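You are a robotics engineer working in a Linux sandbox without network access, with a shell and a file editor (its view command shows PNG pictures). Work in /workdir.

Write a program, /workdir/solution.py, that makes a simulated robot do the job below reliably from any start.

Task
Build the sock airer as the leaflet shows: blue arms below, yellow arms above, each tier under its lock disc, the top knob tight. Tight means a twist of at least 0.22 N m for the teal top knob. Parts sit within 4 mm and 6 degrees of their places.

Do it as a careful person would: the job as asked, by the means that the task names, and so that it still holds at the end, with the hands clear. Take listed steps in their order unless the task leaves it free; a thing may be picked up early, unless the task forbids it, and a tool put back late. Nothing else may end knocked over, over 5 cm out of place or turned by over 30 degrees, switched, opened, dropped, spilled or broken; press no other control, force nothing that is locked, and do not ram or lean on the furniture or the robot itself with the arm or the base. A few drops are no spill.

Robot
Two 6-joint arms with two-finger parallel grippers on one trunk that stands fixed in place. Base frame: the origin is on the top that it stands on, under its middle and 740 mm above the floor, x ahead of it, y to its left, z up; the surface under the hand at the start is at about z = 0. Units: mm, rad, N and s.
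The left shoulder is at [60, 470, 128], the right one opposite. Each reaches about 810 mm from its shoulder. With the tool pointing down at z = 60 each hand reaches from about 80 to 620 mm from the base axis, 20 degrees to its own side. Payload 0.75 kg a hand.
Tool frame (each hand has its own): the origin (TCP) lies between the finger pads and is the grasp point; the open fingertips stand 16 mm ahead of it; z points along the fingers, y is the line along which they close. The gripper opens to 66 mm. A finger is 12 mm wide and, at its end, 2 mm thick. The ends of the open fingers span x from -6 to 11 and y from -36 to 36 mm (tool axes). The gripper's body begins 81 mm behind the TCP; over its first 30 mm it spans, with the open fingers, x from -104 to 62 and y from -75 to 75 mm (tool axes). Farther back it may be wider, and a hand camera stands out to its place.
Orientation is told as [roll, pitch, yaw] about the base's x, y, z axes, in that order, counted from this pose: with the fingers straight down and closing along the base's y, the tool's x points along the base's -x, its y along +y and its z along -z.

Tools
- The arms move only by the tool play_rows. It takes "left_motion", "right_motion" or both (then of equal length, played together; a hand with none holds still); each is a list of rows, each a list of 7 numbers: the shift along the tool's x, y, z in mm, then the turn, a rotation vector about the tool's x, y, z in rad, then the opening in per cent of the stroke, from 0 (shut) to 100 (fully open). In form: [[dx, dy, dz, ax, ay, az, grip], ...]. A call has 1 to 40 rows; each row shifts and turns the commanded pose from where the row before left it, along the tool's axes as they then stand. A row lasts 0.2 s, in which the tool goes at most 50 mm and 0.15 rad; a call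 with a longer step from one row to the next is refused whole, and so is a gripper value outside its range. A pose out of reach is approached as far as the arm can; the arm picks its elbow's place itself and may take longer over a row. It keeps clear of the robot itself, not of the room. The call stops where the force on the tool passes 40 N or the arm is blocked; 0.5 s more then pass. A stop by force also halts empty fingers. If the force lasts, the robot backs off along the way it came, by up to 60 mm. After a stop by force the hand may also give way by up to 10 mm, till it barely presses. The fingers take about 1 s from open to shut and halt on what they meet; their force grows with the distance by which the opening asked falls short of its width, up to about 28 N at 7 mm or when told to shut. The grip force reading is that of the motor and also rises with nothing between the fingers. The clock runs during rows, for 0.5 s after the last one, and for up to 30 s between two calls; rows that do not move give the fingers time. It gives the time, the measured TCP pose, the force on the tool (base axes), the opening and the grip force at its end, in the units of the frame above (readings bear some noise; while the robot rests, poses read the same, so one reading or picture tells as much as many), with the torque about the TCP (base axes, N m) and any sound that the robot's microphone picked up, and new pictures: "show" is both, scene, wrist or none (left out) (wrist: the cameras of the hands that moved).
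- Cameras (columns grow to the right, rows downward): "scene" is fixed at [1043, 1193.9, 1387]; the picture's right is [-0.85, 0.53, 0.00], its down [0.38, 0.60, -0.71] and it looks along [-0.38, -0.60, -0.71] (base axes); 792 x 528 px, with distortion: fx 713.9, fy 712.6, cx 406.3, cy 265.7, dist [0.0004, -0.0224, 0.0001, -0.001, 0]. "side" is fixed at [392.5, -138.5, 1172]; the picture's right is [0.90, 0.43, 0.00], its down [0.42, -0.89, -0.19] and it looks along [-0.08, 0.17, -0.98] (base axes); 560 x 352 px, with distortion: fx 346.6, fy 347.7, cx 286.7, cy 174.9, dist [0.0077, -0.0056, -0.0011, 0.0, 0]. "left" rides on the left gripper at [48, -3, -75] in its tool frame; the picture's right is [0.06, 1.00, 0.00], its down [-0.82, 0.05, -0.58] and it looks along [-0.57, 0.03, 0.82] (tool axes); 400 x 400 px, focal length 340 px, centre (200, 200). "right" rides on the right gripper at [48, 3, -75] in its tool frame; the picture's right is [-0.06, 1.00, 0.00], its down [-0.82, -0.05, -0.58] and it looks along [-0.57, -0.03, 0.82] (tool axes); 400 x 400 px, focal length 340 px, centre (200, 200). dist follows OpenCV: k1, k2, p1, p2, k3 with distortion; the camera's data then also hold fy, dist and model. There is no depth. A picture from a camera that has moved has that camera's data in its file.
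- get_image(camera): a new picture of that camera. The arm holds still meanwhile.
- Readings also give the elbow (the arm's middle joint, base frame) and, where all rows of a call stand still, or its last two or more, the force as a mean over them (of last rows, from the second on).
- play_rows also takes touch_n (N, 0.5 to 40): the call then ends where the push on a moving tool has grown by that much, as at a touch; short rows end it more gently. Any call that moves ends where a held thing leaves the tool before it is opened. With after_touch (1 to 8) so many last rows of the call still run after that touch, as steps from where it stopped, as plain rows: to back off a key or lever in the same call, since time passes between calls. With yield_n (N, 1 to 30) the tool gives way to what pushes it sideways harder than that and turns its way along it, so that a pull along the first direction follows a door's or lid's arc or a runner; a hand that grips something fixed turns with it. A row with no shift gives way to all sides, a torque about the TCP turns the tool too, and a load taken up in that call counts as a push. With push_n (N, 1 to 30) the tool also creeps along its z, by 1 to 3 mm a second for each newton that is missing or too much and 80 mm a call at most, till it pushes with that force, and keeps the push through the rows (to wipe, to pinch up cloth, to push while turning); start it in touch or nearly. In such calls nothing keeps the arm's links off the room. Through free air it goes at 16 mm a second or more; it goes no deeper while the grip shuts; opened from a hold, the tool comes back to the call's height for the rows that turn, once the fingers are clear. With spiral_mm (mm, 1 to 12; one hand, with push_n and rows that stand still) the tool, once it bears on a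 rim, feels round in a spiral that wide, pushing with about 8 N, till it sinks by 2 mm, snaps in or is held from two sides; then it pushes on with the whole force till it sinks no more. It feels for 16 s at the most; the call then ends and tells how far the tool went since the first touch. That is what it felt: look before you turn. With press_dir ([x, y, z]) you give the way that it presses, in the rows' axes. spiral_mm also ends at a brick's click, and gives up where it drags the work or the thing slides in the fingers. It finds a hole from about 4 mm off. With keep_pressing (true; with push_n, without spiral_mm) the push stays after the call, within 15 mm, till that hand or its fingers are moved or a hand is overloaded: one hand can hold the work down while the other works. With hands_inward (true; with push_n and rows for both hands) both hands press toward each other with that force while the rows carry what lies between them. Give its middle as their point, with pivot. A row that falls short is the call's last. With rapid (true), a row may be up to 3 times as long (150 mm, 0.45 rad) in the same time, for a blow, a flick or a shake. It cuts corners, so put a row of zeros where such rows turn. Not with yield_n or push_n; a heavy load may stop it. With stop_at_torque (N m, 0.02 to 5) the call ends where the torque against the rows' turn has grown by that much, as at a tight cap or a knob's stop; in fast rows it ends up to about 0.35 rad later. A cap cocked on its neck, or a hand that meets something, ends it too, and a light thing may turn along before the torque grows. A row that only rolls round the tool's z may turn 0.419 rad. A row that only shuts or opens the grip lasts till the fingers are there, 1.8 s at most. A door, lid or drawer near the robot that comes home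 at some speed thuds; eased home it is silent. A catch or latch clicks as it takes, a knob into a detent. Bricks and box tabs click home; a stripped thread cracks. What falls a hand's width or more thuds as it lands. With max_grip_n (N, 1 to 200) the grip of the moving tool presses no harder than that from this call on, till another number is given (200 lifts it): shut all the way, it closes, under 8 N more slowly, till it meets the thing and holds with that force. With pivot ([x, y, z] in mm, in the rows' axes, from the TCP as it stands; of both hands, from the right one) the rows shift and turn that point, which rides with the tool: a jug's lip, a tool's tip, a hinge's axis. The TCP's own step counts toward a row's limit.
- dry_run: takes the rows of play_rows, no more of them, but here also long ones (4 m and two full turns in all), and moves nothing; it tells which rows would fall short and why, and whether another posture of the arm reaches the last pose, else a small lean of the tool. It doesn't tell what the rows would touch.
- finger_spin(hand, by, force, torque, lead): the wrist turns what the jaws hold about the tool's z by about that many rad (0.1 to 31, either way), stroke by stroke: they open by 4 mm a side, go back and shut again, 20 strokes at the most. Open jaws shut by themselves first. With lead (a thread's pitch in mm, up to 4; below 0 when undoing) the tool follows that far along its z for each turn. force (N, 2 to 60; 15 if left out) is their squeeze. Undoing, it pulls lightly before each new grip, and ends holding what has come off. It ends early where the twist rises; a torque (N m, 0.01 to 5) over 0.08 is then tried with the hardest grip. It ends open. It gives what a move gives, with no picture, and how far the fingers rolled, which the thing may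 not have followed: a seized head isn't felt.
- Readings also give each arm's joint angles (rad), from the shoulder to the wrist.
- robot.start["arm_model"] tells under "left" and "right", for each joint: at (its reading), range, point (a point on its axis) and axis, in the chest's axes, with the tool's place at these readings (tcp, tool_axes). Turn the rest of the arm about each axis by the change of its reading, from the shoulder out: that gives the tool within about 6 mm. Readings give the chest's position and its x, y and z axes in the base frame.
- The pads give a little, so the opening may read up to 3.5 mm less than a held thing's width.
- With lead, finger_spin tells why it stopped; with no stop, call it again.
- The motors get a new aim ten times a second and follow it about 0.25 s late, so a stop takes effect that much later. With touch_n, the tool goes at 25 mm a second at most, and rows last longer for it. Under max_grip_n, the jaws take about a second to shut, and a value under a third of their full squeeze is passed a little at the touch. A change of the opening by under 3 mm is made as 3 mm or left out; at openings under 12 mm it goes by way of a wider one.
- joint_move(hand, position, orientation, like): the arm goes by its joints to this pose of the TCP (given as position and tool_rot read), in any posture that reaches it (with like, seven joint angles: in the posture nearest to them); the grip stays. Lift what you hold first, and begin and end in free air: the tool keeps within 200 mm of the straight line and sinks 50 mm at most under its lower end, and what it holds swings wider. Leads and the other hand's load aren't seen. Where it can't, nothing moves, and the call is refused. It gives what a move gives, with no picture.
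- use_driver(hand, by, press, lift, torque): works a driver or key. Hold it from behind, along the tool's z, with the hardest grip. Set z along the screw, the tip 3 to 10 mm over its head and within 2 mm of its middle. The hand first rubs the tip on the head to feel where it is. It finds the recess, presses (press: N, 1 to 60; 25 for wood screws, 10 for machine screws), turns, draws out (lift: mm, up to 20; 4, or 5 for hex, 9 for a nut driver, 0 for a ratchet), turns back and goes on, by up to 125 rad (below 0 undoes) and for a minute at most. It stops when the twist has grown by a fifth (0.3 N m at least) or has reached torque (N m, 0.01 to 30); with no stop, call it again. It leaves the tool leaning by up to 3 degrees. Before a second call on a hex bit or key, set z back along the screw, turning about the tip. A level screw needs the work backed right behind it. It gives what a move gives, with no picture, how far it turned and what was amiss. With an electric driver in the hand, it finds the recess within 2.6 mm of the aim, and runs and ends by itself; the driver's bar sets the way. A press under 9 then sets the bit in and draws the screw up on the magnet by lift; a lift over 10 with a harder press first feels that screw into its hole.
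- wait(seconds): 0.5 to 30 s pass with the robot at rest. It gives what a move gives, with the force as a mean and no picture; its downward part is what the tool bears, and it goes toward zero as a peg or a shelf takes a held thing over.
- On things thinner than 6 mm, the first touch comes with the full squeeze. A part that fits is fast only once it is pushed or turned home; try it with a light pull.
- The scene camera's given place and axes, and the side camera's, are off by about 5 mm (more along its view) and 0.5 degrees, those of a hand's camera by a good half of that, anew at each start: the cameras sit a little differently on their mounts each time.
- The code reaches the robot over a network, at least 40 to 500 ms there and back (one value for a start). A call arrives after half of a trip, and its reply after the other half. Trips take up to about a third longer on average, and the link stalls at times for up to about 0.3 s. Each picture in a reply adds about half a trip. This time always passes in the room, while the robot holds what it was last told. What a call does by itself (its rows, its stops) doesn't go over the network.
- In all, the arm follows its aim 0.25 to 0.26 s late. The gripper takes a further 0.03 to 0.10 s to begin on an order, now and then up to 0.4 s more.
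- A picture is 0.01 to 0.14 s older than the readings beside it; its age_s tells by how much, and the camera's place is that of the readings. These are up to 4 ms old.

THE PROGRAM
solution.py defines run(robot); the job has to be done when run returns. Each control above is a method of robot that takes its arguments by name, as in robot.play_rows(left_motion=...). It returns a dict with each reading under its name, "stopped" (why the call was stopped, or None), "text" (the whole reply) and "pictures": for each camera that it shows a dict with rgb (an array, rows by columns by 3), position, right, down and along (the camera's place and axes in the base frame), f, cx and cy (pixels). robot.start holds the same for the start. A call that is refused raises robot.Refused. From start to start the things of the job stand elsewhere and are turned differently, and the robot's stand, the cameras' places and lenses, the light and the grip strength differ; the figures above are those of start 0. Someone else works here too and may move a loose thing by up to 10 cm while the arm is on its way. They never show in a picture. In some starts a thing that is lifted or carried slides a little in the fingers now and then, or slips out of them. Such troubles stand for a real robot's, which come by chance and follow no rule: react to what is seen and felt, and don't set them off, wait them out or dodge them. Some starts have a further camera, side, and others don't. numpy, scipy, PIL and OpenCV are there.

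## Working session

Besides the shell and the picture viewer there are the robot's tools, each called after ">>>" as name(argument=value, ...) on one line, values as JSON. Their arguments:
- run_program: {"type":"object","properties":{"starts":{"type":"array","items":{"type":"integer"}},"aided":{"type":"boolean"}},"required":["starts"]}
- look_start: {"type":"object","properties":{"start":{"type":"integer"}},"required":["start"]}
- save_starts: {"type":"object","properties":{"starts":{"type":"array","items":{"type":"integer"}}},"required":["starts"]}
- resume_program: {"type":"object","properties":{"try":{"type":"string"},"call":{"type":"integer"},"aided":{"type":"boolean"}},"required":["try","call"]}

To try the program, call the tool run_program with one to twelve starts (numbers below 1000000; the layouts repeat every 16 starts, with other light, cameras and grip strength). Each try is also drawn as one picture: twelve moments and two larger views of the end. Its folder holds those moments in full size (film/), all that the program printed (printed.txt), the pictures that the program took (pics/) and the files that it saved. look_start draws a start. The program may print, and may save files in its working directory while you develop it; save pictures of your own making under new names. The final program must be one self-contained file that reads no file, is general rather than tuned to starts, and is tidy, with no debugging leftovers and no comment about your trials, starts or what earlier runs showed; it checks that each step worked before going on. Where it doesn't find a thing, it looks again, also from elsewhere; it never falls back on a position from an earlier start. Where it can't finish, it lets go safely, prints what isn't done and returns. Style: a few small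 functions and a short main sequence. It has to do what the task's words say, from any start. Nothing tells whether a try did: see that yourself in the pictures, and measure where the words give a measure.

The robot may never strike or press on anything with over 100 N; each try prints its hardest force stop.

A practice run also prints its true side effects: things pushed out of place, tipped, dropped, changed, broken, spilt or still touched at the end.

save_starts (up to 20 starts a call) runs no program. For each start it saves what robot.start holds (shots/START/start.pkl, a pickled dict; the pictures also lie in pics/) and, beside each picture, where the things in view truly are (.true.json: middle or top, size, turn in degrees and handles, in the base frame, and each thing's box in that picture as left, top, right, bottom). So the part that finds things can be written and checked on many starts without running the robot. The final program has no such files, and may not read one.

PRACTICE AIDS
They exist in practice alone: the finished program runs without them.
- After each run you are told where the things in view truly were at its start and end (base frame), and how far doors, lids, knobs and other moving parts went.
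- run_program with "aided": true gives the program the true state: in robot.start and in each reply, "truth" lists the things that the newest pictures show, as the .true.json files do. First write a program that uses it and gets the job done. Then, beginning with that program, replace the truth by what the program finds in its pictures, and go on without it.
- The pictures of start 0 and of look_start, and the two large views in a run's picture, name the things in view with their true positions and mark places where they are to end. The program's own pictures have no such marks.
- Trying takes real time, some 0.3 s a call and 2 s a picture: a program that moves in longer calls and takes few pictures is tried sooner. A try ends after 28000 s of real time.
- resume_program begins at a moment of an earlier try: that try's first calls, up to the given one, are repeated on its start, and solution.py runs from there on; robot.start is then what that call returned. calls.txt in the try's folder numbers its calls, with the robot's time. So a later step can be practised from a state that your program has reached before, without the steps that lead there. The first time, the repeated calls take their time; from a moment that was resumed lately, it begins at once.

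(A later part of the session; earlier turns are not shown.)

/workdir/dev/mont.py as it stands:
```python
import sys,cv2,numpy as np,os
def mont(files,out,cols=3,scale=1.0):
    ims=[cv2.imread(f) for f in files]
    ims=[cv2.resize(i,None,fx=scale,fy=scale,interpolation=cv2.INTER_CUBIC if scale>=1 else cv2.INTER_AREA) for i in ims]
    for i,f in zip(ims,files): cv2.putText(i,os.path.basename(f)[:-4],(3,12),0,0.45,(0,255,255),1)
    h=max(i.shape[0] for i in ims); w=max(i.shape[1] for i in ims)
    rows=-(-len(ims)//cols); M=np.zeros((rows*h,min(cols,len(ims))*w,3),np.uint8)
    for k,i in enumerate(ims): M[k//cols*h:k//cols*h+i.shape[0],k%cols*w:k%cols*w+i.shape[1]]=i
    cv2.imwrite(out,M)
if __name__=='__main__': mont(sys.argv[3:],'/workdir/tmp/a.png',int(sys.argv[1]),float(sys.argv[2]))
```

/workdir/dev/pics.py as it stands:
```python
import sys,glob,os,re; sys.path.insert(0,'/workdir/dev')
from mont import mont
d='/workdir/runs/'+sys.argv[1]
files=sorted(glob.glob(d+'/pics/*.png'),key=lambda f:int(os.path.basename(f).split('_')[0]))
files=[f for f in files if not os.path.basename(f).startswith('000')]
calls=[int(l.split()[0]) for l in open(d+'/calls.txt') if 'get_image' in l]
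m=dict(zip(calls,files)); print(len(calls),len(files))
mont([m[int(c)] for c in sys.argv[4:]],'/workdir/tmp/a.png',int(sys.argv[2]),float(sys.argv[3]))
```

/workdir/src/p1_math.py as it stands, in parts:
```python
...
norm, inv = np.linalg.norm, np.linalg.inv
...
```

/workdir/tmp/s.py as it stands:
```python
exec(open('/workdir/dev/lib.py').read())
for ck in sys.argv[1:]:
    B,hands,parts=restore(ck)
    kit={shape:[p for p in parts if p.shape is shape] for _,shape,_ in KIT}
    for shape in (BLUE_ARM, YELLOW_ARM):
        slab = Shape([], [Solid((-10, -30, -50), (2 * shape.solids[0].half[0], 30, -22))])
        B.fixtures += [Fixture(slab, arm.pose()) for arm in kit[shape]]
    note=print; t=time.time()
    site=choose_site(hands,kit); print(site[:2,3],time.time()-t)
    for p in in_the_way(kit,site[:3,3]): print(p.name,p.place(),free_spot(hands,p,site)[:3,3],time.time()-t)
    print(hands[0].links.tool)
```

View /workdir/tmp/a.png

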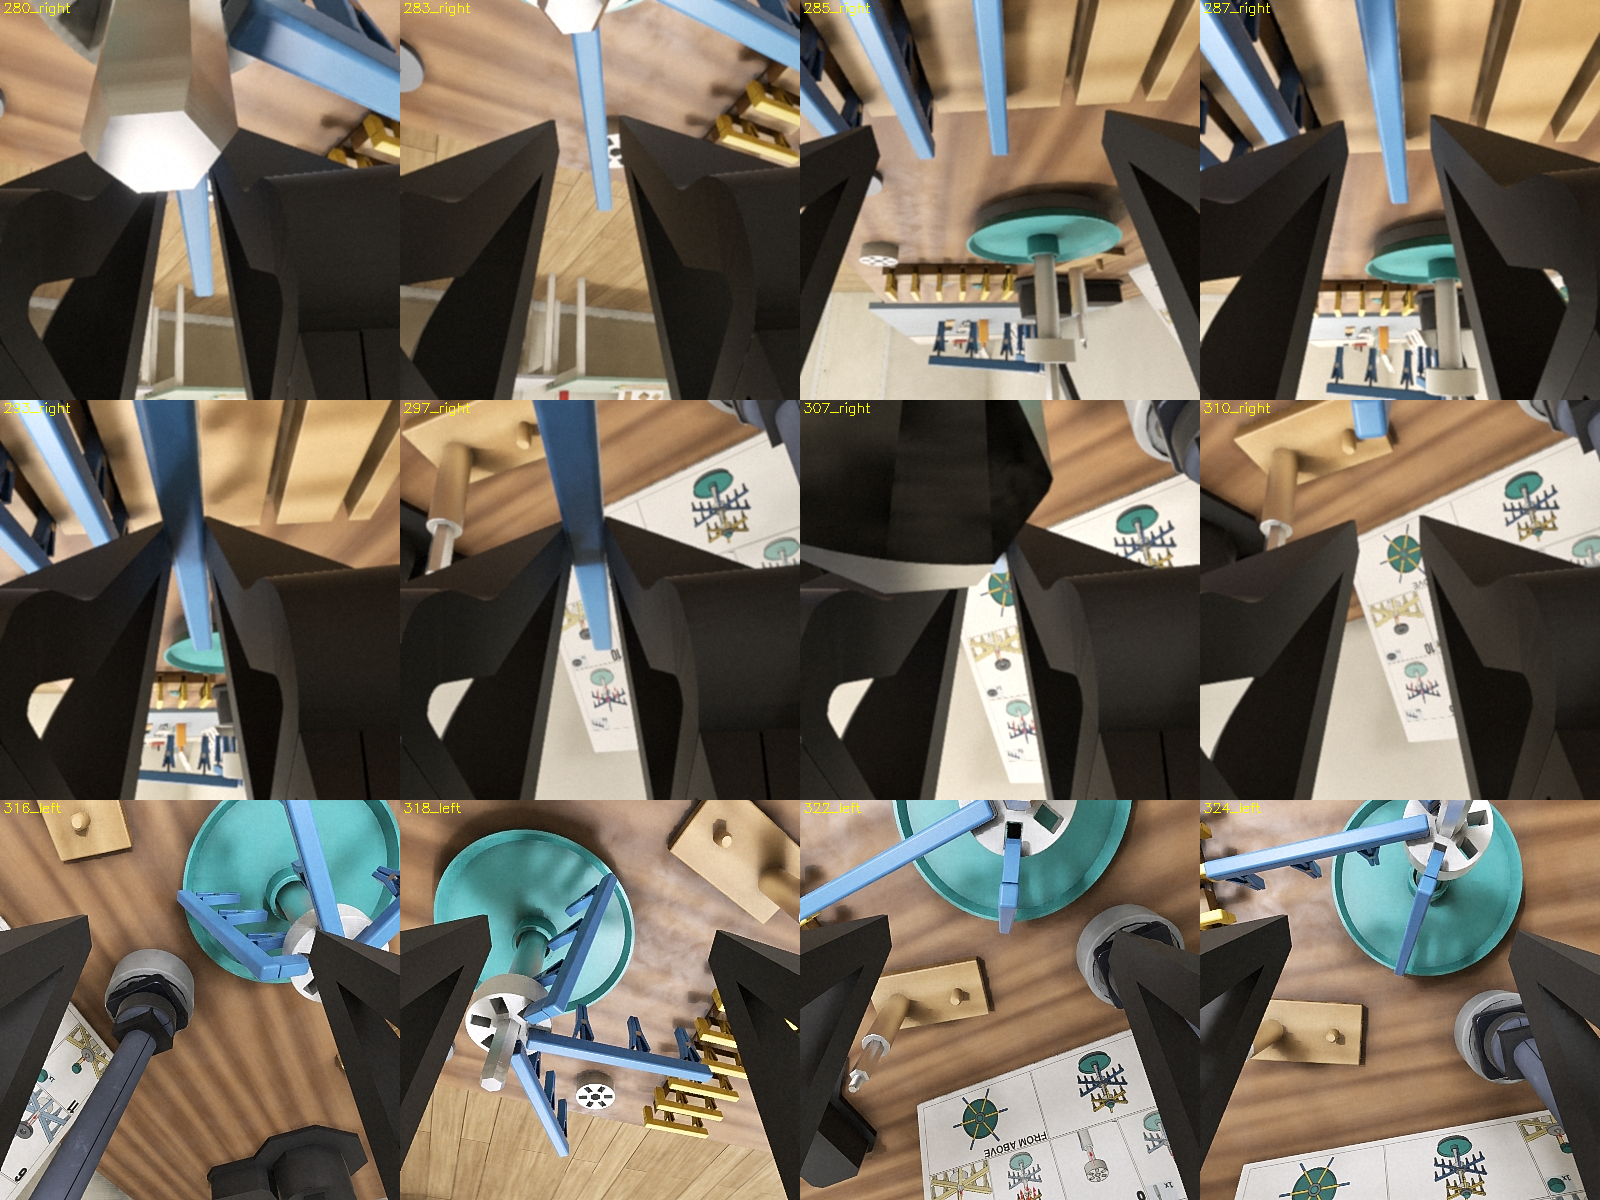

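```bash
cd /workdir; cat src/p5_plan.py; python3 dev/pics.py 040_start89 4 1.0 642 645 649 651 656 662 664 668; sed -n 640,664p runs/040_start89/calls.txt | awk '{printf "%s:%s:%s ", $1,$2,substr($4,1,4)}'
```

```text
# ---------------------------------------------------------------- finding room to move

FINGER_BALLS = np.array([[2.5, 1, 13, 3], [8.5, 1, 13, 3], [1, 4, 3, 5], [9, 4, 3, 5], [-2, 8, -10, 7], [11, 8, -10, 7],
                         [-6, 14, -27, 11], [12, 14, -27, 11], [-10, 19, -50, 15], [20, 19, -50, 15]], float)
BODY_BALLS = np.array([[x, y, -95, 23] for x in (-14, 12) for y in (-56, -28, 0, 28, 56)]
                      + [[44, 0, -90, 20], [-50, 0, -118, 20], [-86, 0, -114, 33], [0, 0, -140, 48], [0, 0, -195, 45]], float)
CHANCE = np.random.default_rng(0)


def tool_turn(yaw, lean):
    """The tool pointing down with its x along this yaw, and its body leaning away from its x."""
    return spin(2, yaw + np.pi) @ spin(1, lean) @ DOWN


def clearance(hand, postures, opening, skip=(), load=True):
    """How far the arm, its gripper and what it holds stay from everything else, for each posture."""
    elbow, wrist, T, _ = hand.links.chain(postures)
    balls = np.vstack([(FINGER_BALLS + [0, opening / 2, 0, 0]) * [1, side, 1, 1] for side in (1, -1)] + [BODY_BALLS])
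    allowed = (PLINTH.distance(apply(hand.as_read(postures), balls[:, :3])) - balls[:, 3]).min(1)
    if hand.held and load:
        balls = np.vstack([balls, np.pad(apply(hand.held.local(), hand.held.shape.skin), ((0, 0), (0, 1)))])
    forearm = np.moveaxis(np.linspace(elbow, wrist, 6)[:-1], 0, 1)
    points = np.concatenate([apply(T, balls[:, :3]), forearm], 1)
    radii = np.broadcast_to(np.r_[balls[:, 3], np.full(5, 42)], points.shape[:2])
    room = np.full(points.shape[:2], 40.0)
    for thing in hand.belief.things + hand.belief.fixtures:
        if thing is not hand.held and thing not in skip:
            local, skin = apply(inv(thing.pose()), points), thing.shape.skin
            close = (np.maximum(local - skin.max(0), skin.min(0) - local).max(-1) < radii + 40)
            room[close] = np.minimum(room[close], thing.shape.distance(local[close]) - radii[close])
    return np.minimum(room.min(1), allowed)


def between_postures(a, b, step):
    return np.linspace(a, b, 2 + int(norm((b - a) * JOINT_WEIGHT) / step))


def route(hand, goal):
    """Postures that lead to the goal in straight joint moves, well clear of everything, or None."""
    links = hand.links
    ends = np.array([links.inverse(hand.pose()), goal])
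    opening = max(hand.width, hand.opening)
    tight = clearance(hand, ends, opening)

    def free(postures, wanted):
        away = norm((postures[:, None] - ends) * JOINT_WEIGHT, axis=2)
        return clearance(hand, postures, opening) > np.minimum(wanted, (tight + 0.12 * away).min(1)) - 2

    if free(between_postures(*ends, 20), 22).all():
        return ends[1:]
    for count, wanted in ((150, 22), (600, 22), (600, 17), (900, 12)):
        share = CHANCE.uniform(-0.4, 1.4, (count, 1)).clip(0, 1)
        shake = CHANCE.normal(size=(count, 6)) * [0.25, 0.3, 0.3, 0.2, 0.25, 0.5] * CHANCE.uniform(0.15, 1.2, (count, 1))
        shake[:, 4] -= shake[:, 1] + shake[:, 2]
        vias = ends[0] + share * (ends[1] - ends[0]) + shake
        vias = vias[(links.margin(vias) > 0.05) & (links.forward(vias)[:, 2, 2] < -0.4)]
        nodes = np.vstack([ends, vias[free(vias, wanted)]])
        cost, sound = norm((nodes[:, None] - nodes) * JOINT_WEIGHT, axis=2) + 80, set()
        for _ in range(count * 2):
            _, before = dijkstra(cost, indices=1, return_predecessors=True)
            path = [0]
            while path[-1] > 1 or path == [0]:
                path.append(before[path[-1]])
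            if path[-1] < 0:
                break
            for a, b in zip(path, path[1:]):
                if (a, b) not in sound and not free(between_postures(nodes[a], nodes[b], 20), wanted).all():
                    cost[a, b] = cost[b, a] = np.inf
                    break
                sound.add((a, b))
            else:
                return nodes[path[1:]]
    return None


def travel(hand, T):
    """Takes the tool to a pose through free air."""
    if not hand.other.parked:
        park(hand.other)
    hand.parked = False
    vias = route(hand, hand.links.inverse(T))
    if vias is None:
        raise Trouble('no free way for the %s hand' % hand.side)
    for via in vias:
        start = hand.links.inverse(hand.pose())
        count = 2 + int(max(norm((via - start) * JOINT_WEIGHT) / 40, abs(via - start).max() / 0.1))
        share = (1 - np.cos(np.linspace(0, np.pi, count + 1)[1:, None])) / 2
        if hand.follow(hand.links.forward(start + share * (via - start))) not in (None, 'out of reach'):
            raise Trouble('the %s hand met something' % hand.side)


def park(hand):
    hand.other.parked, was = True, hand.other.parked
    travel(hand, pose(hand.links.shoulder + [250, 0, 170], DOWN))
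    if not hand.aim_known:
        hand.jump(hand.pose())
    hand.parked, hand.other.parked = True, was


def strain(hand, poses, opening, least, **options):
    """A cost for standing at each pose: it grows near the arm's limits and near things, and is infinite beyond them."""
    postures = hand.links.inverse(poses)
    margin = hand.links.margin(postures)
    cost, ok = np.full(len(poses), np.inf), (margin > 0.03) & (poses[:, 2, 2] < -0.55)
    if ok.any():
        room = clearance(hand, postures[ok], opening, **options)
        cost[ok] = np.where(room > least, 2 * np.exp(-margin[ok] / 0.12) + np.exp(-(room - least) / 5), np.inf)
    return cost


def look_at(hand, point, far, slant=0.0, heading=None):
    """A picture of a point from this far and about this slant from above, the camera on the side of the heading."""
    yaw, lean = (a.ravel() for a in np.meshgrid(np.arange(24) * 15 * DEG, np.arange(-30, 50, 7.5) * DEG))
    poses, mount = np.tile(np.eye(4), (len(yaw), 1, 1)), hand.camera.local()
    poses[:, :3, :3] = tool_turn(yaw, lean)
    sight = mount[:3, :3] @ unit(np.array([0, -0.12, 1]))
    poses[:, :3, 3] = point - poses[:, :3, :3] @ (mount[:3, 3] + far * sight)
    hand.opening = 0 if hand.held else 66
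    cost = strain(hand, poses, 66, 25) + 4 * abs(np.arccos(-(poses[:, :3, :3] @ sight)[:, 2]) - slant)
    if heading is None:
        cost += norm((hand.links.inverse(poses) - hand.motors) * JOINT_WEIGHT, axis=1) / 400
    else:
        cost += abs(wrap(yaw - heading))
    if np.isinf(cost.min()):
        raise Trouble('no place to look from')
    travel(hand, poses[cost.argmin()])
    return hand.look()
607 607
640:1429.4:play 641:1430.9:play 642:1431.1:get_ 643:1432.6:play 644:1435.8:play 645:1436.0:get_ 646:1439.4:play 647:1448.2:play 648:1450.5:play 649:1450.7:get_ 650:1452.4:play 651:1452.7:get_ 652:1454.2:play 653:1456.0:play 654:1457.4:play 655:1459.6:play 656:1459.8:get_ 657:1469.3:play 658:1470.5:play 659:1471.8:play 660:1475.2:play 661:1478.3:play 662:1478.6:get_ 663:1484.8:play 664:1485.0:get_ 
```

View /workdir/tmp/a.png

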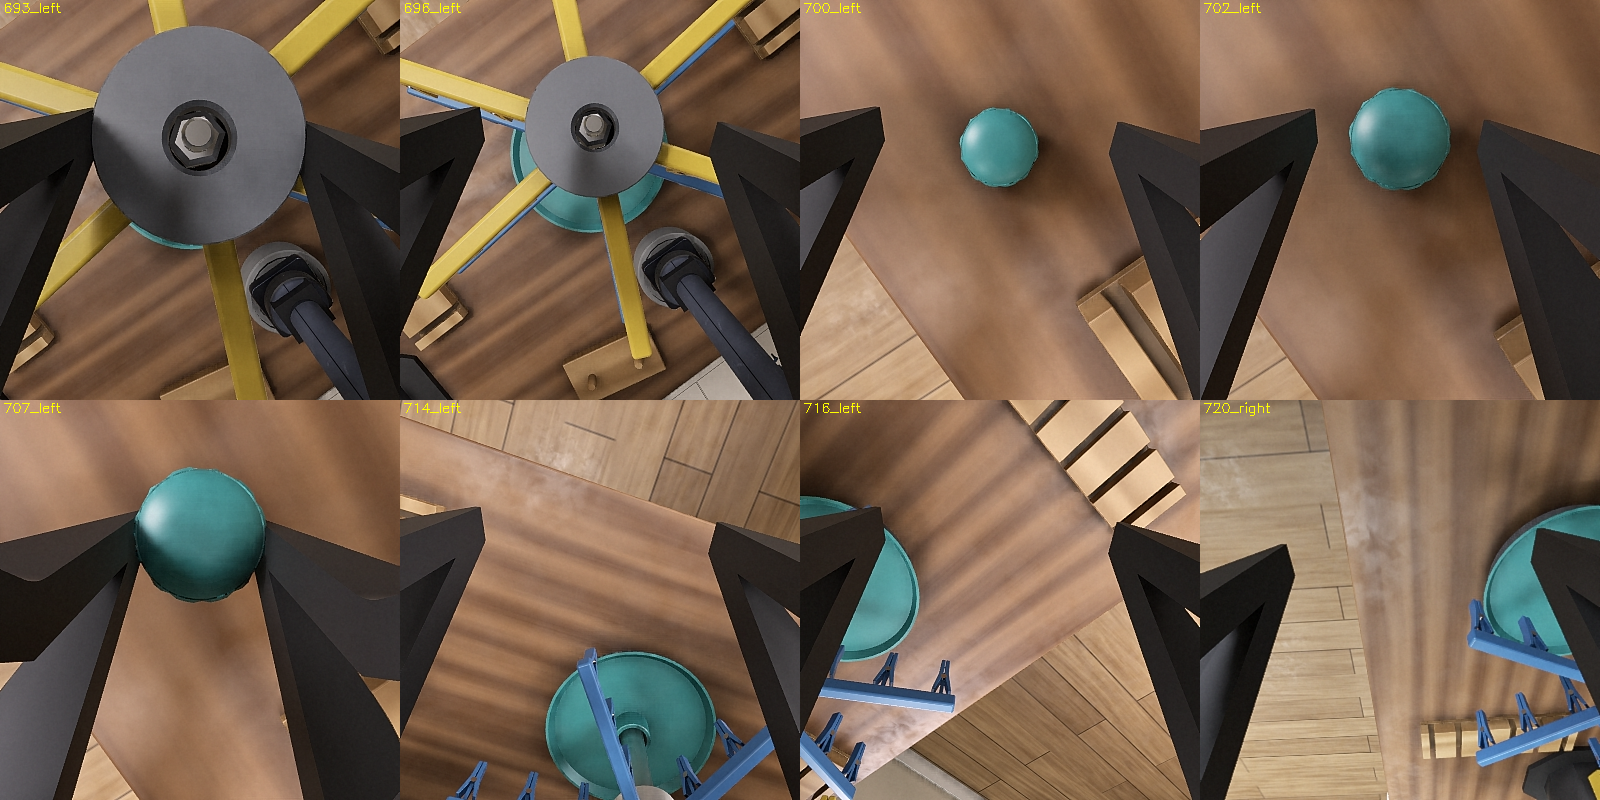

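```bash
cd /workdir; cp solution.py tmp/solution_040.py; cat > solution.py <<'EOF'
def run(robot):
    def tell(r, tag):
        print(tag, r['left_position'], r['left_tool_rot'], r['left_force'], r['left_ft_torque'], r['left_grip_width'], r['left_joint angles'])
    def look():
        r = robot.get_image(camera='left')
        print('   ', [(t['name'][:10], t['centre'], t['yaw'], t['tilt']) for t in r['truth'] if any(k in t['name'] for k in ('pole', 'foot', 'disc', 'hub'))])
    print(robot.start['text'])
    tell(robot.start, 'start'); look()
    for row in ([0,0,0,0,0,.06,0], [0,0,0,0,0,-.12,0], [0,0,0,0,0,.06,0], [3,0,0,0,0,0,0], [-6,0,0,0,0,0,0], [3,0,0,0,0,0,0], [0,4,0,0,0,0,0], [0,-8,0,0,0,0,0]):
        r = robot.play_rows(left_motion=[[v / 3 for v in row]] * 3); tell(r, str(row)); look()
    r = robot.play_rows(left_motion=[[0,0,0,0,0,0,35]] * 3); tell(r, 'open'); look()
EOF
```

```text
(no output)
```

>>> resume_program(try="040_start90", call=467, aided=true)

```text
start 90: the program ran to its end; ended at 1011 s after 19 calls; force stops 0; side effects: none; picture: runs/041_start90/film.png
truly, at the start (base frame, mm): airer foot middle [186.0, 79.0, 31.0], turned 95.0 degrees; teal drip dish middle [50.0, -187.0, 15.0], turned 96.0 degrees; long airer pole middle [0.0, 231.0, 111.0], turned 116.0 degrees; white hub middle [392.0, -124.0, 12.0], turned 70.0 degrees; long blue arm middle [432.0, -288.0, 33.0], turned 82.0 degrees; long blue arm middle [388.0, -282.0, 33.0], turned 82.0 degrees; long blue arm middle [344.0, -276.0, 33.0], turned 82.0 degrees; long blue arm middle [301.0, -270.0, 33.0], turned 82.0 degrees; long blue arm middle [257.0, -264.0, 33.0], turned 82.0 degrees; long blue arm middle [213.0, -258.0, 33.0], turned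 82.0 degrees; grey lock disc middle [258.0, -130.0, 5.0], turned 176.0 degrees; short airer pole middle [-30.0, 294.0, 88.0], turned 116.0 degrees; white hub middle [432.0, 159.0, 12.0], turned 107.0 degrees; short yellow arm middle [374.0, 374.0, 33.0], turned 106.0 degrees; short yellow arm middle [332.0, 361.0, 33.0], turned 106.0 degrees; short yellow arm middle [290.0, 349.0, 33.0], turned 106.0 degrees
truly, at the end (base frame, mm): airer foot middle [169.0, 16.0, 31.0], turned 88.0 degrees; teal drip dish middle [169.0, 16.0, 37.0], turned -26.0 degrees; long airer pole middle [169.0, 16.0, 129.0], turned 148.0 degrees; white hub middle [169.0, 16.0, 161.0], turned 28.0 degrees; long blue arm middle [165.0, -68.0, 156.0], turned -92.0 degrees; long blue arm middle [94.0, -23.0, 156.0], turned -152.0 degrees; long blue arm middle [240.0, -29.0, 156.0], turned -32.0 degrees; long blue arm middle [97.0, 62.0, 156.0], turned 148.0 degrees; long blue arm middle [244.0, 55.0, 156.0], turned 28.0 degrees; long blue arm middle [173.0, 101.0, 156.0], turned 88.0 degrees; grey lock disc middle [169.0, 16.0, 190.0], turned -65.0 degrees; short airer pole middle [169.0, 16.0, 267.0], turned -153.0 degrees; white hub middle [432.0, 159.0, 12.0], turned 107.0 degrees; short yellow arm middle [374.0, 374.0, 33.0], turned 106.0 degrees; short yellow arm middle [332.0, 361.0, 33.0], turned 106.0 degrees; short yellow arm middle [290.0, 349.0, 33.0], turned 106.0 degrees
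1, 1.597, 2.25]
    [('airer foot', [169.0, 16.0, 31.0], 88.0, 0), ('long airer', [168.0, 17.0, 129.0], 148.0, 0), ('white hub', [168.0, 17.0, 161.0], 28.0, 0), ('grey lock ', [168.0, 16.0, 191.0], -64.0, 0), ('short aire', [167.0, 18.0, 268.0], -152.0, 1), ('white hub', [432.0, 159.0, 12.0], 107.0, 0)]
[-6, 0, 0, 0, 0, 0, 0] [171.3, 28.0, 338.1] [0.01, 0.525, 1.028] [1.9, -4.0, 5.9] [0.12, 0.01, -0.04] 13.0 [1.138, 0.171, 0.0, 1.07, 0.435, 1.593, 2.241]
    [('airer foot', [169.0, 16.0, 31.0], 88.0, 0), ('long airer', [169.0, 17.0, 129.0], 148.0, 0), ('white hub', [169.0, 17.0, 161.0], 28.0, 0), ('grey lock ', [169.0, 16.0, 190.0], -65.0, 1), ('short aire', [168.0, 18.0, 267.0], -152.0, 1), ('white hub', [432.0, 159.0, 12.0], 107.0, 0)]
[3, 0, 0, 0, 0, 0, 0] [171.2, 28.1, 338.2] [0.01, 0.525, 1.028] [-0.2, 0.2, 0.7] [-0.06, 0.03, 0.01] 13.0 [1.138, 0.171, 0.0, 1.07, 0.435, 1.592, 2.241]
    [('airer foot', [169.0, 16.0, 31.0], 88.0, 0), ('long airer', [169.0, 17.0, 129.0], 148.0, 0), ('white hub', [169.0, 17.0, 161.0], 28.0, 0), ('grey lock ', [169.0, 16.0, 191.0], -65.0, 1), ('short aire', [168.0, 18.0, 267.0], -152.0, 1), ('white hub', [432.0, 159.0, 12.0], 107.0, 0)]
[0, 4, 0, 0, 0, 0, 0] [170.5, 28.2, 337.9] [0.009, 0.525, 1.028] [2.1, -3.6, 5.5] [0.05, 0.06, -0.1] 13.0 [1.14, 0.168, 0.0, 1.073, 0.435, 1.59, 2.241]
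    [('airer foot', [169.0, 16.0, 31.0], 88.0, 0), ('long airer', [168.0, 17.0, 129.0], 148.0, 0), ('white hub', [168.0, 17.0, 161.0], 28.0, 1), ('grey lock ', [168.0, 16.0, 191.0], -65.0, 2), ('short aire', [167.0, 18.0, 267.0], -152.0, 2), ('white hub', [432.0, 159.0, 12.0], 107.0, 0)]
[0, -8, 0, 0, 0, 0, 0] [172.2, 27.3, 338.4] [0.012, 0.523, 1.026] [-2.3, 3.9, -3.5] [-0.04, 0.06, 0.05] 13.0 [1.138, 0.178, 0.0, 1.058, 0.435, 1.6, 2.241]
    [('airer foot', [169.0, 16.0, 31.0], 88.0, 0), ('long airer', [169.0, 16.0, 129.0], 148.0, 0), ('white hub', [169.0, 16.0, 161.0], 28.0, 0), ('grey lock ', [169.0, 16.0, 191.0], -65.0, 0), ('short aire', [169.0, 18.0, 267.0], -152.0, 1), ('white hub', [432.0, 159.0, 12.0], 107.0, 0)]
open [172.1, 27.2, 338.3] [0.012, 0.524, 1.028] [-0.3, -1.2, 0.6] [0.0, -0.05, 0.01] 23.0 [1.138, 0.178, 0.0, 1.058, 0.435, 1.6, 2.241]
    [('airer foot', [169.0, 16.0, 31.0], 88.0, 0), ('long airer', [169.0, 16.0, 129.0], 148.0, 0), ('white hub', [169.0, 16.0, 161.0], 28.0, 0), ('grey lock ', [169.0, 16.0, 190.0], -65.0, 0), ('short aire', [169.0, 16.0, 267.0], -153.0, 0), ('white hub', [432.0, 159.0, 12.0], 107.0, 0)]
```

```bash
cd /workdir; cp tmp/solution_040.py solution.py; python3 - <<'EOF'
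import glob,re,numpy as np
for f in sorted(glob.glob('runs/0[23]*/notes.txt')):
    for l in open(f):
        if ' HOLD ' in l:
            m=re.findall(r'\[([^\]]*)\]',l)
            d=np.array(m[1].split(),float); r=np.array(m[2].split(),float)
            if np.linalg.norm(d)>3.0: print(f[5:16],l.strip())
EOF
```

```text
024_start1/ [433] HOLD blue arm [ 8.47 -0.87  5.79] [-0.1   3.84 -0.35]
024_start11 [199] HOLD hub [1.46 0.08 2.96] [-0.35  0.31 -0.32]
026_start18 [503] HOLD short pole [-2.73  0.35 -3.58] [ 0.   -1.6  -0.33]
026_start22 [427] HOLD hub [ 1.21 -0.19  4.31] [0.3  1.68 0.5 ]
026_start22 [485] HOLD yellow arm [ 1.37 -0.27 -2.69] [ 0.    3.52 -0.17]
026_start30 [182] HOLD dish [-2.81  0.07 -1.47] [ 0.35 -0.47  0.24]
028_start32 [158] HOLD long pole [-1.19  0.06  4.42] [-0.    0.32  0.15]
028_start33 [532] HOLD hub [ 0.77 -0.03  7.76] [ 0.05  2.57 -0.27]
028_start34 [136] HOLD long pole [-1.12 -0.07  2.95] [ 0.37 -1.15 -0.17]
028_start35 [155] HOLD knob [ 3.12 -0.01 -3.62] [-0.02  2.82 -0.01]
028_start35 [375] HOLD blue arm [ 1.23 -0.01  3.01] [-0.05 -1.55 -0.1 ]
028_start35 [582] HOLD hub [-0.35  0.04  5.28] [-0.1  -5.4   0.54]
028_start35 [743] HOLD yellow arm [ 1.83 -0.18  5.57] [  0.01 -18.81  -0.5 ]
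028_start38 [533] HOLD hub [-3.04  0.01  3.87] [ 0.57 -0.22  0.07]
028_start42 [210] HOLD long pole [-1.56  0.11  6.62] [-0.09  0.22  0.57]
030_start32 [173] HOLD hub [-2.13 -0.17  6.34] [ 0.13 -6.59 -0.45]
030_start32 [187] HOLD hub [ 2.85  0.21 -3.94] [-0.16  8.67 -1.09]
030_start35 [145] HOLD knob [ 2.28 -0.09 -2.92] [-0.02 -4.74 -0.02]
030_start39 [552] HOLD yellow arm [ 0.97  0.05 -3.67] [-0.03  4.61 -0.1 ]
030_start39 [556] HOLD yellow arm [-1.73 -0.    3.84] [-0.02 -1.5   0.  ]
030_start41 [536] HOLD hub [-3.5   0.12  3.96] [-0.22  1.67  0.62]
030_start41 [566] HOLD yellow arm [-0.66  0.38  3.85] [-0.21  4.16 -0.19]
030_start41 [783] HOLD knob [ 6.16 -0.26 -5.34] [ -0.06 -21.19   0.04]
030_start41 [803] HOLD knob [ 5.86 -0.23 -4.57] [  0.02 -21.48  -0.05]
030_start41 [924] HOLD knob [-2.55  0.43  3.01] [-0.02 -5.44  0.07]
030_start41 [1006] HOLD knob [-2.66 -0.07  1.94] [-0.3  -4.91  0.51]
030_start41 [1040] HOLD knob [0.3  0.32 3.17] [-0.07 -2.64  0.16]
030_start45 [676] HOLD knob [-2.98  0.26  2.76] [-0.11 -6.    0.22]
030_start45 [750] HOLD knob [-1.78 -0.04  3.28] [-0.86 -4.54  1.53]
030_start45 [813] HOLD knob [-3.37 -0.05  4.41] [ 0.21 -5.99 -0.34]
030_start45 [949] HOLD knob [ 5.86  0.11 -3.55] [  0.23 -21.72  -0.25]
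030_start45 [979] HOLD knob [ 5.93  0.23 -3.13] [  0.37 -21.48  -0.4 ]
030_start45 [1008] HOLD knob [ 4.85  0.21 -2.72] [  0.18 -21.92  -0.17]
030_start45 [1036] HOLD knob [-2.93 -0.17  4.24] [ 0.01 -5.24 -0.02]
030_start47 [548] HOLD yellow arm [-2.56 -0.03 -1.64] [-0.02  0.17  0.07]
030_start49 [336] HOLD blue arm [-0.05  0.49 -9.14] [0.05 0.93 0.05]
030_start49 [354] HOLD blue arm [ 1.24 -0.24 -2.84] [  0.27 -13.95  -0.52]
030_start49 [795] HOLD yellow arm [-6.68  0.21 -1.35] [ -0.39 -31.19  -1.65]
033_start39 [472] HOLD hub [-1.76 -0.04  3.55] [ 0.02 -2.38  0.12]
037_start67 [647] HOLD yellow arm [ 2.37 -0.25  2.55] [0.1  0.16 0.7 ]
037_start67 [652] HOLD yellow arm [-0.59  0.07  3.7 ] [ 0.11  0.49 -0.06]
039_start72 [224] HOLD hub [1.89 0.04 3.47] [ 0.33 13.54  0.  ]
039_start72 [449] HOLD short pole [-0.66 -0.29  6.82] [ 0.   -3.97 -0.11]
039_start72 [498] HOLD hub [2.47 0.19 5.7 ] [ 0.68 -3.37  0.54]
039_start74 [529] HOLD yellow arm [1.28 0.06 4.53] [-0.21 19.87 -0.28]
039_start78 [481] HOLD hub [-3.26  0.31  7.68] [ 0.03 -9.46  1.08]
039_start78 [497] HOLD hub [ 3.27 -0.18 -2.35] [ 0.81 15.14 -0.78]
039_start79 [429] HOLD hub [-2.04  0.01  4.27] [-0.66 -8.19  1.02]
039_start80 [558] HOLD short pole [-2.02  0.2   6.36] [-0.53 -0.07 -0.08]
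039_start82 [353] HOLD blue arm [ 3.42  0.66 -2.57] [  0.27 -16.04  -0.12]
039_start82 [419] HOLD blue arm [ 3.1   0.68 -2.96] [  0.18 -16.3    0.03]
039_start83 [532] HOLD hub [-1.2  -0.09  2.89] [-0.59 -0.59  1.06]
```

```bash
cd /workdir; cat src/p3_world.py
```

```text
# ---------------------------------------------------------------- what is known of the world

class Belief:
    """One Gaussian over the errors of the arms and cameras and the poses of all things."""

    def __init__(self):
        self.mean, self.cov, self.things, self.fixtures = np.zeros(0), np.zeros((0, 0)), [], []

    def add(self, spread):
        start = len(self.mean)
        self.mean, self.cov = np.pad(self.mean, (0, len(spread))), np.pad(self.cov, (0, len(spread)))
        index = np.arange(start, len(self.mean))
        self.forget(index, spread)
        return index

    def forget(self, index, spread):
        self.mean[index] = self.cov[index] = self.cov[:, index] = 0
        self.cov[index, index] = np.square(spread)

    def blur(self, index, spread, keep=1.0):
        self.mean[index] *= keep
        self.cov[index] *= keep
        self.cov[:, index] *= keep
        self.cov[index, index] += np.square(spread)

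    def state(self):
        return self.mean.copy(), self.cov.copy()

    def go_back(self, state):
        self.mean, self.cov = (a.copy() for a in state)

    def near(self, a, b, reach):
        """The things that, seen from above, come within reach of the line from a to b."""
        way = (b - a)[:2]
        places = np.array([thing.place()[:2] for thing in self.things]).reshape(-1, 2) - a[:2]
        far = norm(places - np.outer(np.clip(places @ way / (way @ way + 1e-9), 0, 1), way), axis=1)
        return [thing for thing, off in zip(self.things, far) if off < reach + thing.shape.size + 30]


class Fixture:
    """Something that only stands in the way."""

    def __init__(self, shape, T=np.eye(4)):
        self.shape, self.pose = shape, T.copy


def clear_of(mask, pixels):
    """Which pixels lie in the picture and outside the mask."""
    ok = ((pixels > 2) & (pixels < np.array(mask.shape[::-1]) - 3)).all(-1)
    ok[ok] = ~mask[pixels[ok][:, 1].astype(int), pixels[ok][:, 0].astype(int)]
    return ok


def spread(mm, degrees):
    return np.r_[np.broadcast_to(mm, 3), np.broadcast_to(degrees, 3) * DEG]


class Thing:
    """A rigid thing that stands in the room or rides on a parent (a hand or another thing)."""

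    def __init__(self, belief, name, shape, local, doubt, parent=None):
        self.belief, self.name, self.shape, self.parent, self.base = belief, name, shape, parent, local
        self.index, self.vote, self.score, self.failures = belief.add(doubt), 0.0, (0, 0), 0
        self.hold, self.homes, self.rest, self.strokes = np.eye(4), [], None, []

    def local(self):
        error = self.belief.mean[self.index]
        return self.base @ pose(error[:3], error[3:])

    def pose(self):
        return self.parent.pose() @ self.local() if self.parent else self.local()

    def place(self):
        return self.pose()[:3, 3]

    def entries(self):
        """Carries a small shift and turn in the thing's own axes over to its entries of the belief."""
        turn = self.belief.mean[self.index[3:]]
        return block_diag(pose(turn=turn)[:3, :3], pose(turn=turn / 2)[:3, :3])

    def suppose(self, T):
        """Sets the belief's mean so that the thing is at T."""
        error = inv(self.base) @ self.local() @ inv(self.pose()) @ T
        self.belief.mean[self.index] = np.r_[error[:3, 3], turn_of(error)]

    def slope(self):
        """How the belief's entries shift and turn this thing."""
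        T, J = self.pose(), np.zeros((6, len(self.belief.mean)))
        if self.parent:
            J = lever(T[:3, 3] - self.parent.pose()[:3, 3]) @ self.parent.slope()
        J[:, self.index] += both(T) @ self.entries().T
        return J

    def put(self, local, doubt, parent=None, about=np.eye(4)):
        self.base, self.parent = local, parent
        self.belief.forget(self.index, 0)
        self.loosen(doubt, about)

    def loosen(self, doubt, about=np.eye(4)):
        """Adds doubt, given in the axes of a pose in the thing's own frame."""
        shifts = self.entries() @ lever(-about[:3, 3]) @ both(about) * doubt
        self.belief.cov[np.ix_(self.index, self.index)] += shifts @ shifts.T


class Camera(Thing):
    """A hand's camera."""

    def __init__(self, hand, picture):
        mount = inv(hand.aim) @ axes_pose(picture['position'], picture['right'], picture['down'], picture['along'])
        super().__init__(hand.belief, hand.side, None, mount, spread([2, 2, 3.2], 0.35), hand)
        self.focal, self.centre, self.size = picture['f'], np.array([picture['cx'], picture['cy']]) - 0.5, picture['rgb'].shape[:2]
        self.tints = []

    def project(self, points, eye):
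        local = (points - eye[..., None, :3, 3]) @ eye[..., :3, :3]
        return local[..., :2] / np.maximum(local[..., 2:], 1) * self.focal + self.centre

    def cover(self, bodies, margin=11):
        """The mask of convex bodies that are given by points in the tool's frame."""
        mask = np.zeros(self.size, np.uint8)
        for points in bodies:
            cv2.fillConvexPoly(mask, cv2.convexHull(self.project(points, self.local()).clip(-9e3, 9e3).astype(np.int32)), 1)
        return cv2.dilate(mask, np.ones((margin, margin))) > 0


class View:
    """A hand camera's picture, and the fitting of the things' edges to it."""

    def __init__(self, picture, camera, mask):
        self.camera, self.belief, self.rgb, self.mask = camera, camera.belief, picture['rgb'], mask
        self.image = cv2.GaussianBlur(self.rgb.astype(np.float32), (0, 0), 0.7)
        self.project, self.borders = camera.project, {}

    def border(self, shape):
        """How much an edge counts at each pixel: that of a rounded shape lies where its colour ends, not at shading within it."""
        if shape not in self.borders:
            self.borders[shape] = np.ones(self.mask.shape, np.float32)
            if not shape.edges:
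                own, block = (cv2.blur(likeness(self, shape.colour), (3, 3)) > 0.3).astype(np.float32), np.ones((7, 7))
                self.borders[shape] = 0.5 + 0.5 * cv2.dilate(own, block) - cv2.erode(own, block)
        return self.borders[shape]

    def sample(self, pixels, image=None):
        pixels = pixels.astype(np.float32)
        return cv2.remap(self.image if image is None else image, pixels[..., 0], pixels[..., 1], cv2.INTER_LINEAR,
                         borderMode=cv2.BORDER_REPLICATE)

    def outline(self, thing, T=None):
        """The thing's visible edge points: in its own frame, as pixels, and their normals in the picture."""
        eye, T = self.camera.pose(), thing.pose() if T is None else T
        edges = thing.shape.outline(apply(inv(T), eye[:3, 3]))
        edges = edges[clear_of(self.mask, self.project(apply(T, edges[:, :3]), eye))]
        for other in self.belief.near(T[:3, 3], eye[:3, 3], thing.shape.size):
            back = inv(T if other is thing else other.pose())
            edges = edges[~other.shape.hides(apply(back @ T, edges[:, :3]), apply(back, eye[:3, 3]))]
        edges = edges[np.unique(self.project(apply(T, edges[:, :3]), eye) // 2.5 @ [1, 1000], return_index=True)[1]]
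        points = apply(T, edges[:, :3])
        pixels = self.project(points, eye)
        along = unit(self.project(points + 0.1 * edges[:, 3:] @ T[:3, :3].T, eye) - pixels)
        return edges[:, :3], pixels, np.c_[along[:, 1], -along[:, 0]]

    def edges(self, shape, pixels, normals, reach):
        """How far along its normal each point lies from an edge in the picture, and how clear that edge is."""
        steps = np.arange(-reach - 1, reach + 1.01, 0.5)
        across = pixels[:, None] + steps[:, None] * normals[:, None]
        profile = sum(self.sample(across + side * normals[:, None, ::-1] * [-1, 1]) for side in (-1, 0, 1)) / 3
        profile = 2.5 * profile - 1.5 * profile.mean(-1, keepdims=True)
        slope, steps = norm(profile[:, 2:] - profile[:, :-2], axis=2), steps[2:-2]
        before, middle, after = slope[:, :-2], slope[:, 1:-1], slope[:, 2:]
        peaks = ((middle >= before) & (middle > after)) * self.sample(across[:, 2:-2], self.border(shape))
        score = peaks * np.sqrt(middle) * np.exp(-0.5 * (steps / reach) ** 2)
        best = np.arange(len(pixels)), score.argmax(1)
        bend = np.minimum(before[best] - 2 * middle[best] + after[best], -1e-6)
        offset = steps[best[1]] + 0.25 * np.clip((before[best] - after[best]) / bend, -1, 1)
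        return offset, np.clip((middle[best] - 3) / 8, 0, 1) * (score[best] > 0)

    def match(self, thing):
        """The share of the thing's visible edge points that lie on edges of the picture, and their number."""
        local, pixels, normals = self.outline(thing)
        if len(pixels) < 8:
            return 0.0, len(pixels)
        offset, clear = self.edges(thing.shape, pixels, normals, 3)
        offset = offset * np.sign(((pixels - pixels.mean(0)) * normals).sum(1))
        offset = offset - np.clip(np.median(offset), -0.7, 0.7)
        scale = self.camera.focal / norm(apply(thing.pose(), local) - self.camera.place(), axis=1)
        tinted = np.mean(self.sample(pixels[:, None], self.border(thing.shape)) > 0.6)
        return np.mean((abs(offset) < 0.6 + 0.3 * scale) * clear) * min(1, 0.3 + 2 * tinted), len(pixels)

    def evidence(self, thing, local, targets, normals, clear, width):
        """Normal equations that pull a thing's edge points onto their targets."""
        eye, T = self.camera.pose(), thing.pose()
        points = apply(T, local)
        pixels = self.project(points, eye)
        miss = ((targets - pixels) * normals).sum(1)
        rate = np.stack([((self.project(points + 0.01 * axis, eye) - pixels) * normals).sum(1) * 100 for axis in (X, Y, Z)], 1)
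        swell = np.sign(((pixels - pixels.mean(0)) * normals).sum(1)) * (0.2 + 0.2 * norm(rate, axis=1))
        rate = np.c_[rate, np.cross(points - points.mean(0), rate), swell]
        weight = clear / (1 + (miss / width) ** 2) ** 2 / 0.7 ** 2
        firm, pull = rate.T @ (rate * weight[:, None]), rate.T @ (weight * miss)
        sight = points.mean(0) - eye[:3, 3]
        along, far = np.outer(unit(sight), unit(sight)), (norm(sight) / 150) ** 2
        floor = np.diag(np.r_[spread(0.15, 0.2), 1] ** 2)
        floor[:3, :3] += along * (0.7 * far) ** 2
        floor[3:6, 3:6] += (np.eye(3) - along) * (0.9 * DEG * far) ** 2
        soften = inv(np.eye(7) + firm @ floor)[:6]
        J = lever(points.mean(0) - T[:3, 3]) @ thing.slope() - lever(points.mean(0) - eye[:3, 3]) @ self.camera.slope()
        return J.T @ soften @ firm[:, :6] @ J, J.T @ soften @ pull

    def fit(self, things, prior, reaches, first=()):
        """Moves the belief's mean to where the things fit the picture; returns the information gained."""
        belief, firm = self.belief, np.zeros_like(self.belief.cov)
        for reach in reaches:
            pairs, first = list(first), ()
            for thing in things if not pairs else ():
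                local, pixels, normals = self.outline(thing)
                if len(local) >= 8:
                    offset, clear = self.edges(thing.shape, pixels, normals, reach)
                    pairs.append((thing, local, pixels + offset[:, None] * normals, normals, clear, 0.35 * reach))
            for _ in range(2 if pairs else 0):
                firm, pull = (sum(part) for part in zip(*[self.evidence(*pair) for pair in pairs]))
                pull = pull + firm @ (belief.mean - prior)
                belief.mean = prior + belief.cov @ np.linalg.solve(np.eye(len(prior)) + firm @ belief.cov, pull)
        return firm

    def doubt(self, thing):
        """How unsure the thing's place in the picture is (pixels), and poses that cover the doubt about its turn and distance."""
        eye, T = self.camera.pose(), thing.pose()
        J = both(T).T @ (thing.slope() - lever(T[:3, 3] - eye[:3, 3]) @ self.camera.slope())
        cov, eye = J @ self.belief.cov @ J.T, inv(T) @ eye
        middle = thing.shape.outline(eye[:3, 3])[:, :3].mean(0)
        sight, place = middle - eye[:3, 3], lever(middle)[:3] @ cov @ lever(middle)[:3].T
        pixels = np.sqrt(np.linalg.eigvalsh(eye[:3, :2].T @ place @ eye[:3, :2])[-1]) * self.camera.focal / norm(sight)
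        variances, axes = np.linalg.eigh(cov[3:, 3:])
        spans, step = np.minimum(2.5 * np.sqrt(variances), np.where(abs(axes[2]) > 0.7, min(thing.shape.period, SIXTH) / 2, 1)), 5 * DEG
        spans = np.r_[spans, 2.5 / np.sqrt(sight @ inv(place) @ sight)]
        while np.prod(2 * (spans // step) + 1) > 200:
            step *= 1.1
        grid = np.array(list(itertools.product(*[np.arange(-n, n + 1) for n in spans // step])))
        pivot = cov[:3, 3:] @ inv(cov[3:, 3:]) if thing.parent else skew(middle)
        return pixels, [(steps, T @ pose(pivot @ turn + steps[3] * step * sight, turn)) for steps, turn in zip(grid, grid[:, :3] @ axes.T * step)]

    def guesses(self, thing, within):
        """The best poses for the thing within its doubt, each with its edge points and their targets."""
        pixels_off, poses = self.doubt(thing)
        span = min(3 * pixels_off, within)
        step = max(1.5, span / 20)
        blurred = cv2.GaussianBlur(self.image, (0, 0), 0.6 * step)
        slopes = [cv2.Sobel(blurred, -1, *d) * (step / 12) * (self.border(thing.shape) * ~self.mask)[..., None] for d in ((1, 0), (0, 1))]
        grid = np.arange(-(span // step), span // step + 1) * step
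        shifts, found = np.stack(np.meshgrid(grid, grid), -1).reshape(-1, 2), []
        for steps, T in poses:
            local, pixels, normals = (a[::1 + len(a) // 200] for a in self.outline(thing, T))
            if len(local) < 8:
                continue
            gx, gy = (self.sample(pixels + shifts[:, None], slope) for slope in slopes)
            on, off = gx * normals[:, :1] + gy * normals[:, 1:], gx * normals[:, 1:] - gy * normals[:, :1]
            score = (norm(on, axis=2).clip(0, 8) - norm(off, axis=2).clip(0, 8)).mean(1)
            score *= np.exp(-0.02 * (norm(shifts, axis=1) / pixels_off) ** 2)
            found += [(score[i], np.r_[shifts[i] / step, 1.3 * steps], T, local, pixels + shifts[i], normals) for i in np.argsort(-score)[:12]]
        kept = []
        for guess in sorted(found, key=lambda g: -g[0]):
            if len(kept) < 2 + len(poses) ** 0.4 and all(norm(guess[1] - other[1]) > 2.5 for other in kept):
                kept.append(guess)
        return [(T, [(thing, local, targets, normals, np.ones(len(local)), 1e3)]) for _, _, T, local, targets, normals in kept]

    def see(self, things, least=0.45, within=60):
        """Updates the belief with each of the things that the picture shows; returns those."""
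        belief, seen = self.belief, []
        for thing in things:
            thing.score = 0, 0
            if len(self.outline(thing)[0]) < 20:
                continue
            prior, tries = belief.mean.copy(), []
            starts = [((3,), thing.pose(), ())] + [((22, 12), thing.pose(), ())] * (not thing.shape.edges)
            for reaches, T, guess in starts + [((3,), *guess) for guess in self.guesses(thing, within)]:
                belief.mean = prior.copy()
                thing.suppose(T)
                firm = self.fit([thing], prior, (*reaches, 4, 3, 2, 2), guess)
                change = belief.mean - prior
                surprise = change @ np.linalg.solve(belief.cov + 1e-12 * np.eye(len(prior)), change)
                share, count = self.match(thing)
                tries.append((share - 0.003 * surprise, count, belief.mean, firm))
            score, count, mean, firm = max(tries, key=lambda t: t[0] * min(1, t[1] / 30))
            belief.mean = prior
            thing.score = score, count
            if score >= least and count >= 20:
                cov = np.linalg.solve(np.eye(len(prior)) + belief.cov @ firm, belief.cov)
                belief.mean, belief.cov = mean, (cov + cov.T) / 2
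                seen.append(thing)
        return seen
```

>>> save_starts(starts=[90,91,92])

```text
shots/90: start.pkl, pics/000_scene.true.json, pics/000_right.true.json, pics/000_left.true.json, pics/000_side.true.json
shots/91: start.pkl, pics/000_scene.true.json, pics/000_right.true.json, pics/000_left.true.json, pics/000_side.true.json
shots/92: start.pkl, pics/000_scene.true.json, pics/000_right.true.json, pics/000_left.true.json, pics/000_side.true.json
```

```bash
cd /workdir; ls dev; cat runs/040_start90/pics/481_left.json; echo; grep get_image runs/040_start92/calls.txt | awk '{print $1}' | head -70 | tr '\n' ' '; cat dev/ed.py
```

```text
an30.py
an31.py
an32.py
an4.py
an4b.py
body.py
build.sh
cal1.py
cal2.py
cal3.py
cal4.py
ck.sh
crop.py
dbg.py
drops.py
ed.py
ex1.py
ex10.py
ex11.py
ex12.py
ex13.py
ex14.py
ex15.py
ex16.py
ex17.py
ex18.py
ex2.py
ex3.py
ex4.py
ex5.py
ex6.py
ex7.py
ex8.py
ex9.py
exbase.py
exlib.py
final.sh
holdt.py
holdu.py
holdv.py
holdw.py
kin.py
lib.py
mont.py
nn.sh
ns.sh
pics.py
plot.py
replay.py
resurvey.py
snap.py
snapc.py
snapk.py
summ.py
tilt.py
tilt2.py
tr.py
tt.py
undef.py
vis0.py
vs.py
{"position": [151.3, -2.3, 464.8], "right": [-0.8782, 0.4754, 0.0529], "down": [0.4784, 0.8725, 0.0999], "along": [0.0013, 0.113, -0.9935], "f": 340.5, "cx": 200.0, "cy": 200.0, "age_s": 0.049}
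6 9 12 14 16 19 22 25 28 30 32 35 37 39 41 44 46 48 50 53 56 58 63 73 76 78 83 94 98 100 119 121 123 126 128 130 138 141 143 147 149 154 157 169 172 175 177 179 184 187 198 201 204 207 209 215 218 230 233 236 238 240 245 248 259 262 265 268 270 276 def sub(f,a,b):
    s=open(f).read(); assert s.count(a)==1,(f,a,s.count(a)); open(f,'w').write(s.replace(a,b))
def between(f,a,b,new):
    s=open(f).read(); i=s.index(a); j=s.index(b,i) if b else len(s); open(f,'w').write(s[:i]+new+s[j:])
P1,P2,P3,P4,P5,P6,P7,P8=('/workdir/src/p%s.py'%n for n in '1_math 2_shapes 3_world 4_hand 5_plan 6_find 7_skills 8_main'.split())
```

```bash
cd /workdir; python3 dev/pics.py 040_start92 5 0.8 53 56 58 94 98 100 119 121 123 126 128 130 138 141 143 147 149 154 157 169; sed -n 98,157p runs/040_start92/calls.txt | awk '{printf "%s:%s:%s ", $1,$2,substr($4,1,4)}'
```

```text
134 134
98:338.4:get_ 99:340.5:play 100:340.6:get_ 101:342.1:play 102:343.8:play 103:345.2:play 104:346.9:play 105:348.6:play 106:350.2:play 107:351.9:play 108:353.6:play 109:355.3:play 110:356.9:play 111:358.6:play 112:360.3:play 113:361.9:play 114:363.6:play 115:365.2:play 116:366.5:play 117:367.8:play 118:370.6:play 119:370.8:get_ 120:372.7:play 121:372.9:get_ 122:374.6:play 123:374.7:get_ 124:381.0:play 125:385.9:play 126:386.0:get_ 127:392.8:play 128:392.9:get_ 129:394.6:play 130:394.8:get_ 131:396.2:play 132:397.9:play 133:400.1:play 134:402.3:play 135:403.8:play 136:406.9:play 137:413.0:play 138:413.1:get_ 139:422.1:play 140:423.8:play 141:423.9:get_ 142:431.3:play 143:431.4:get_ 144:438.7:play 145:439.6:join 146:444.8:play 147:445.0:get_ 148:446.6:play 149:446.8:get_ 150:448.2:play 151:449.8:play 152:451.6:play 153:453.7:play 154:453.8:get_ 155:458.4:play 156:462.6:play 157:462.8:get_ 
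```

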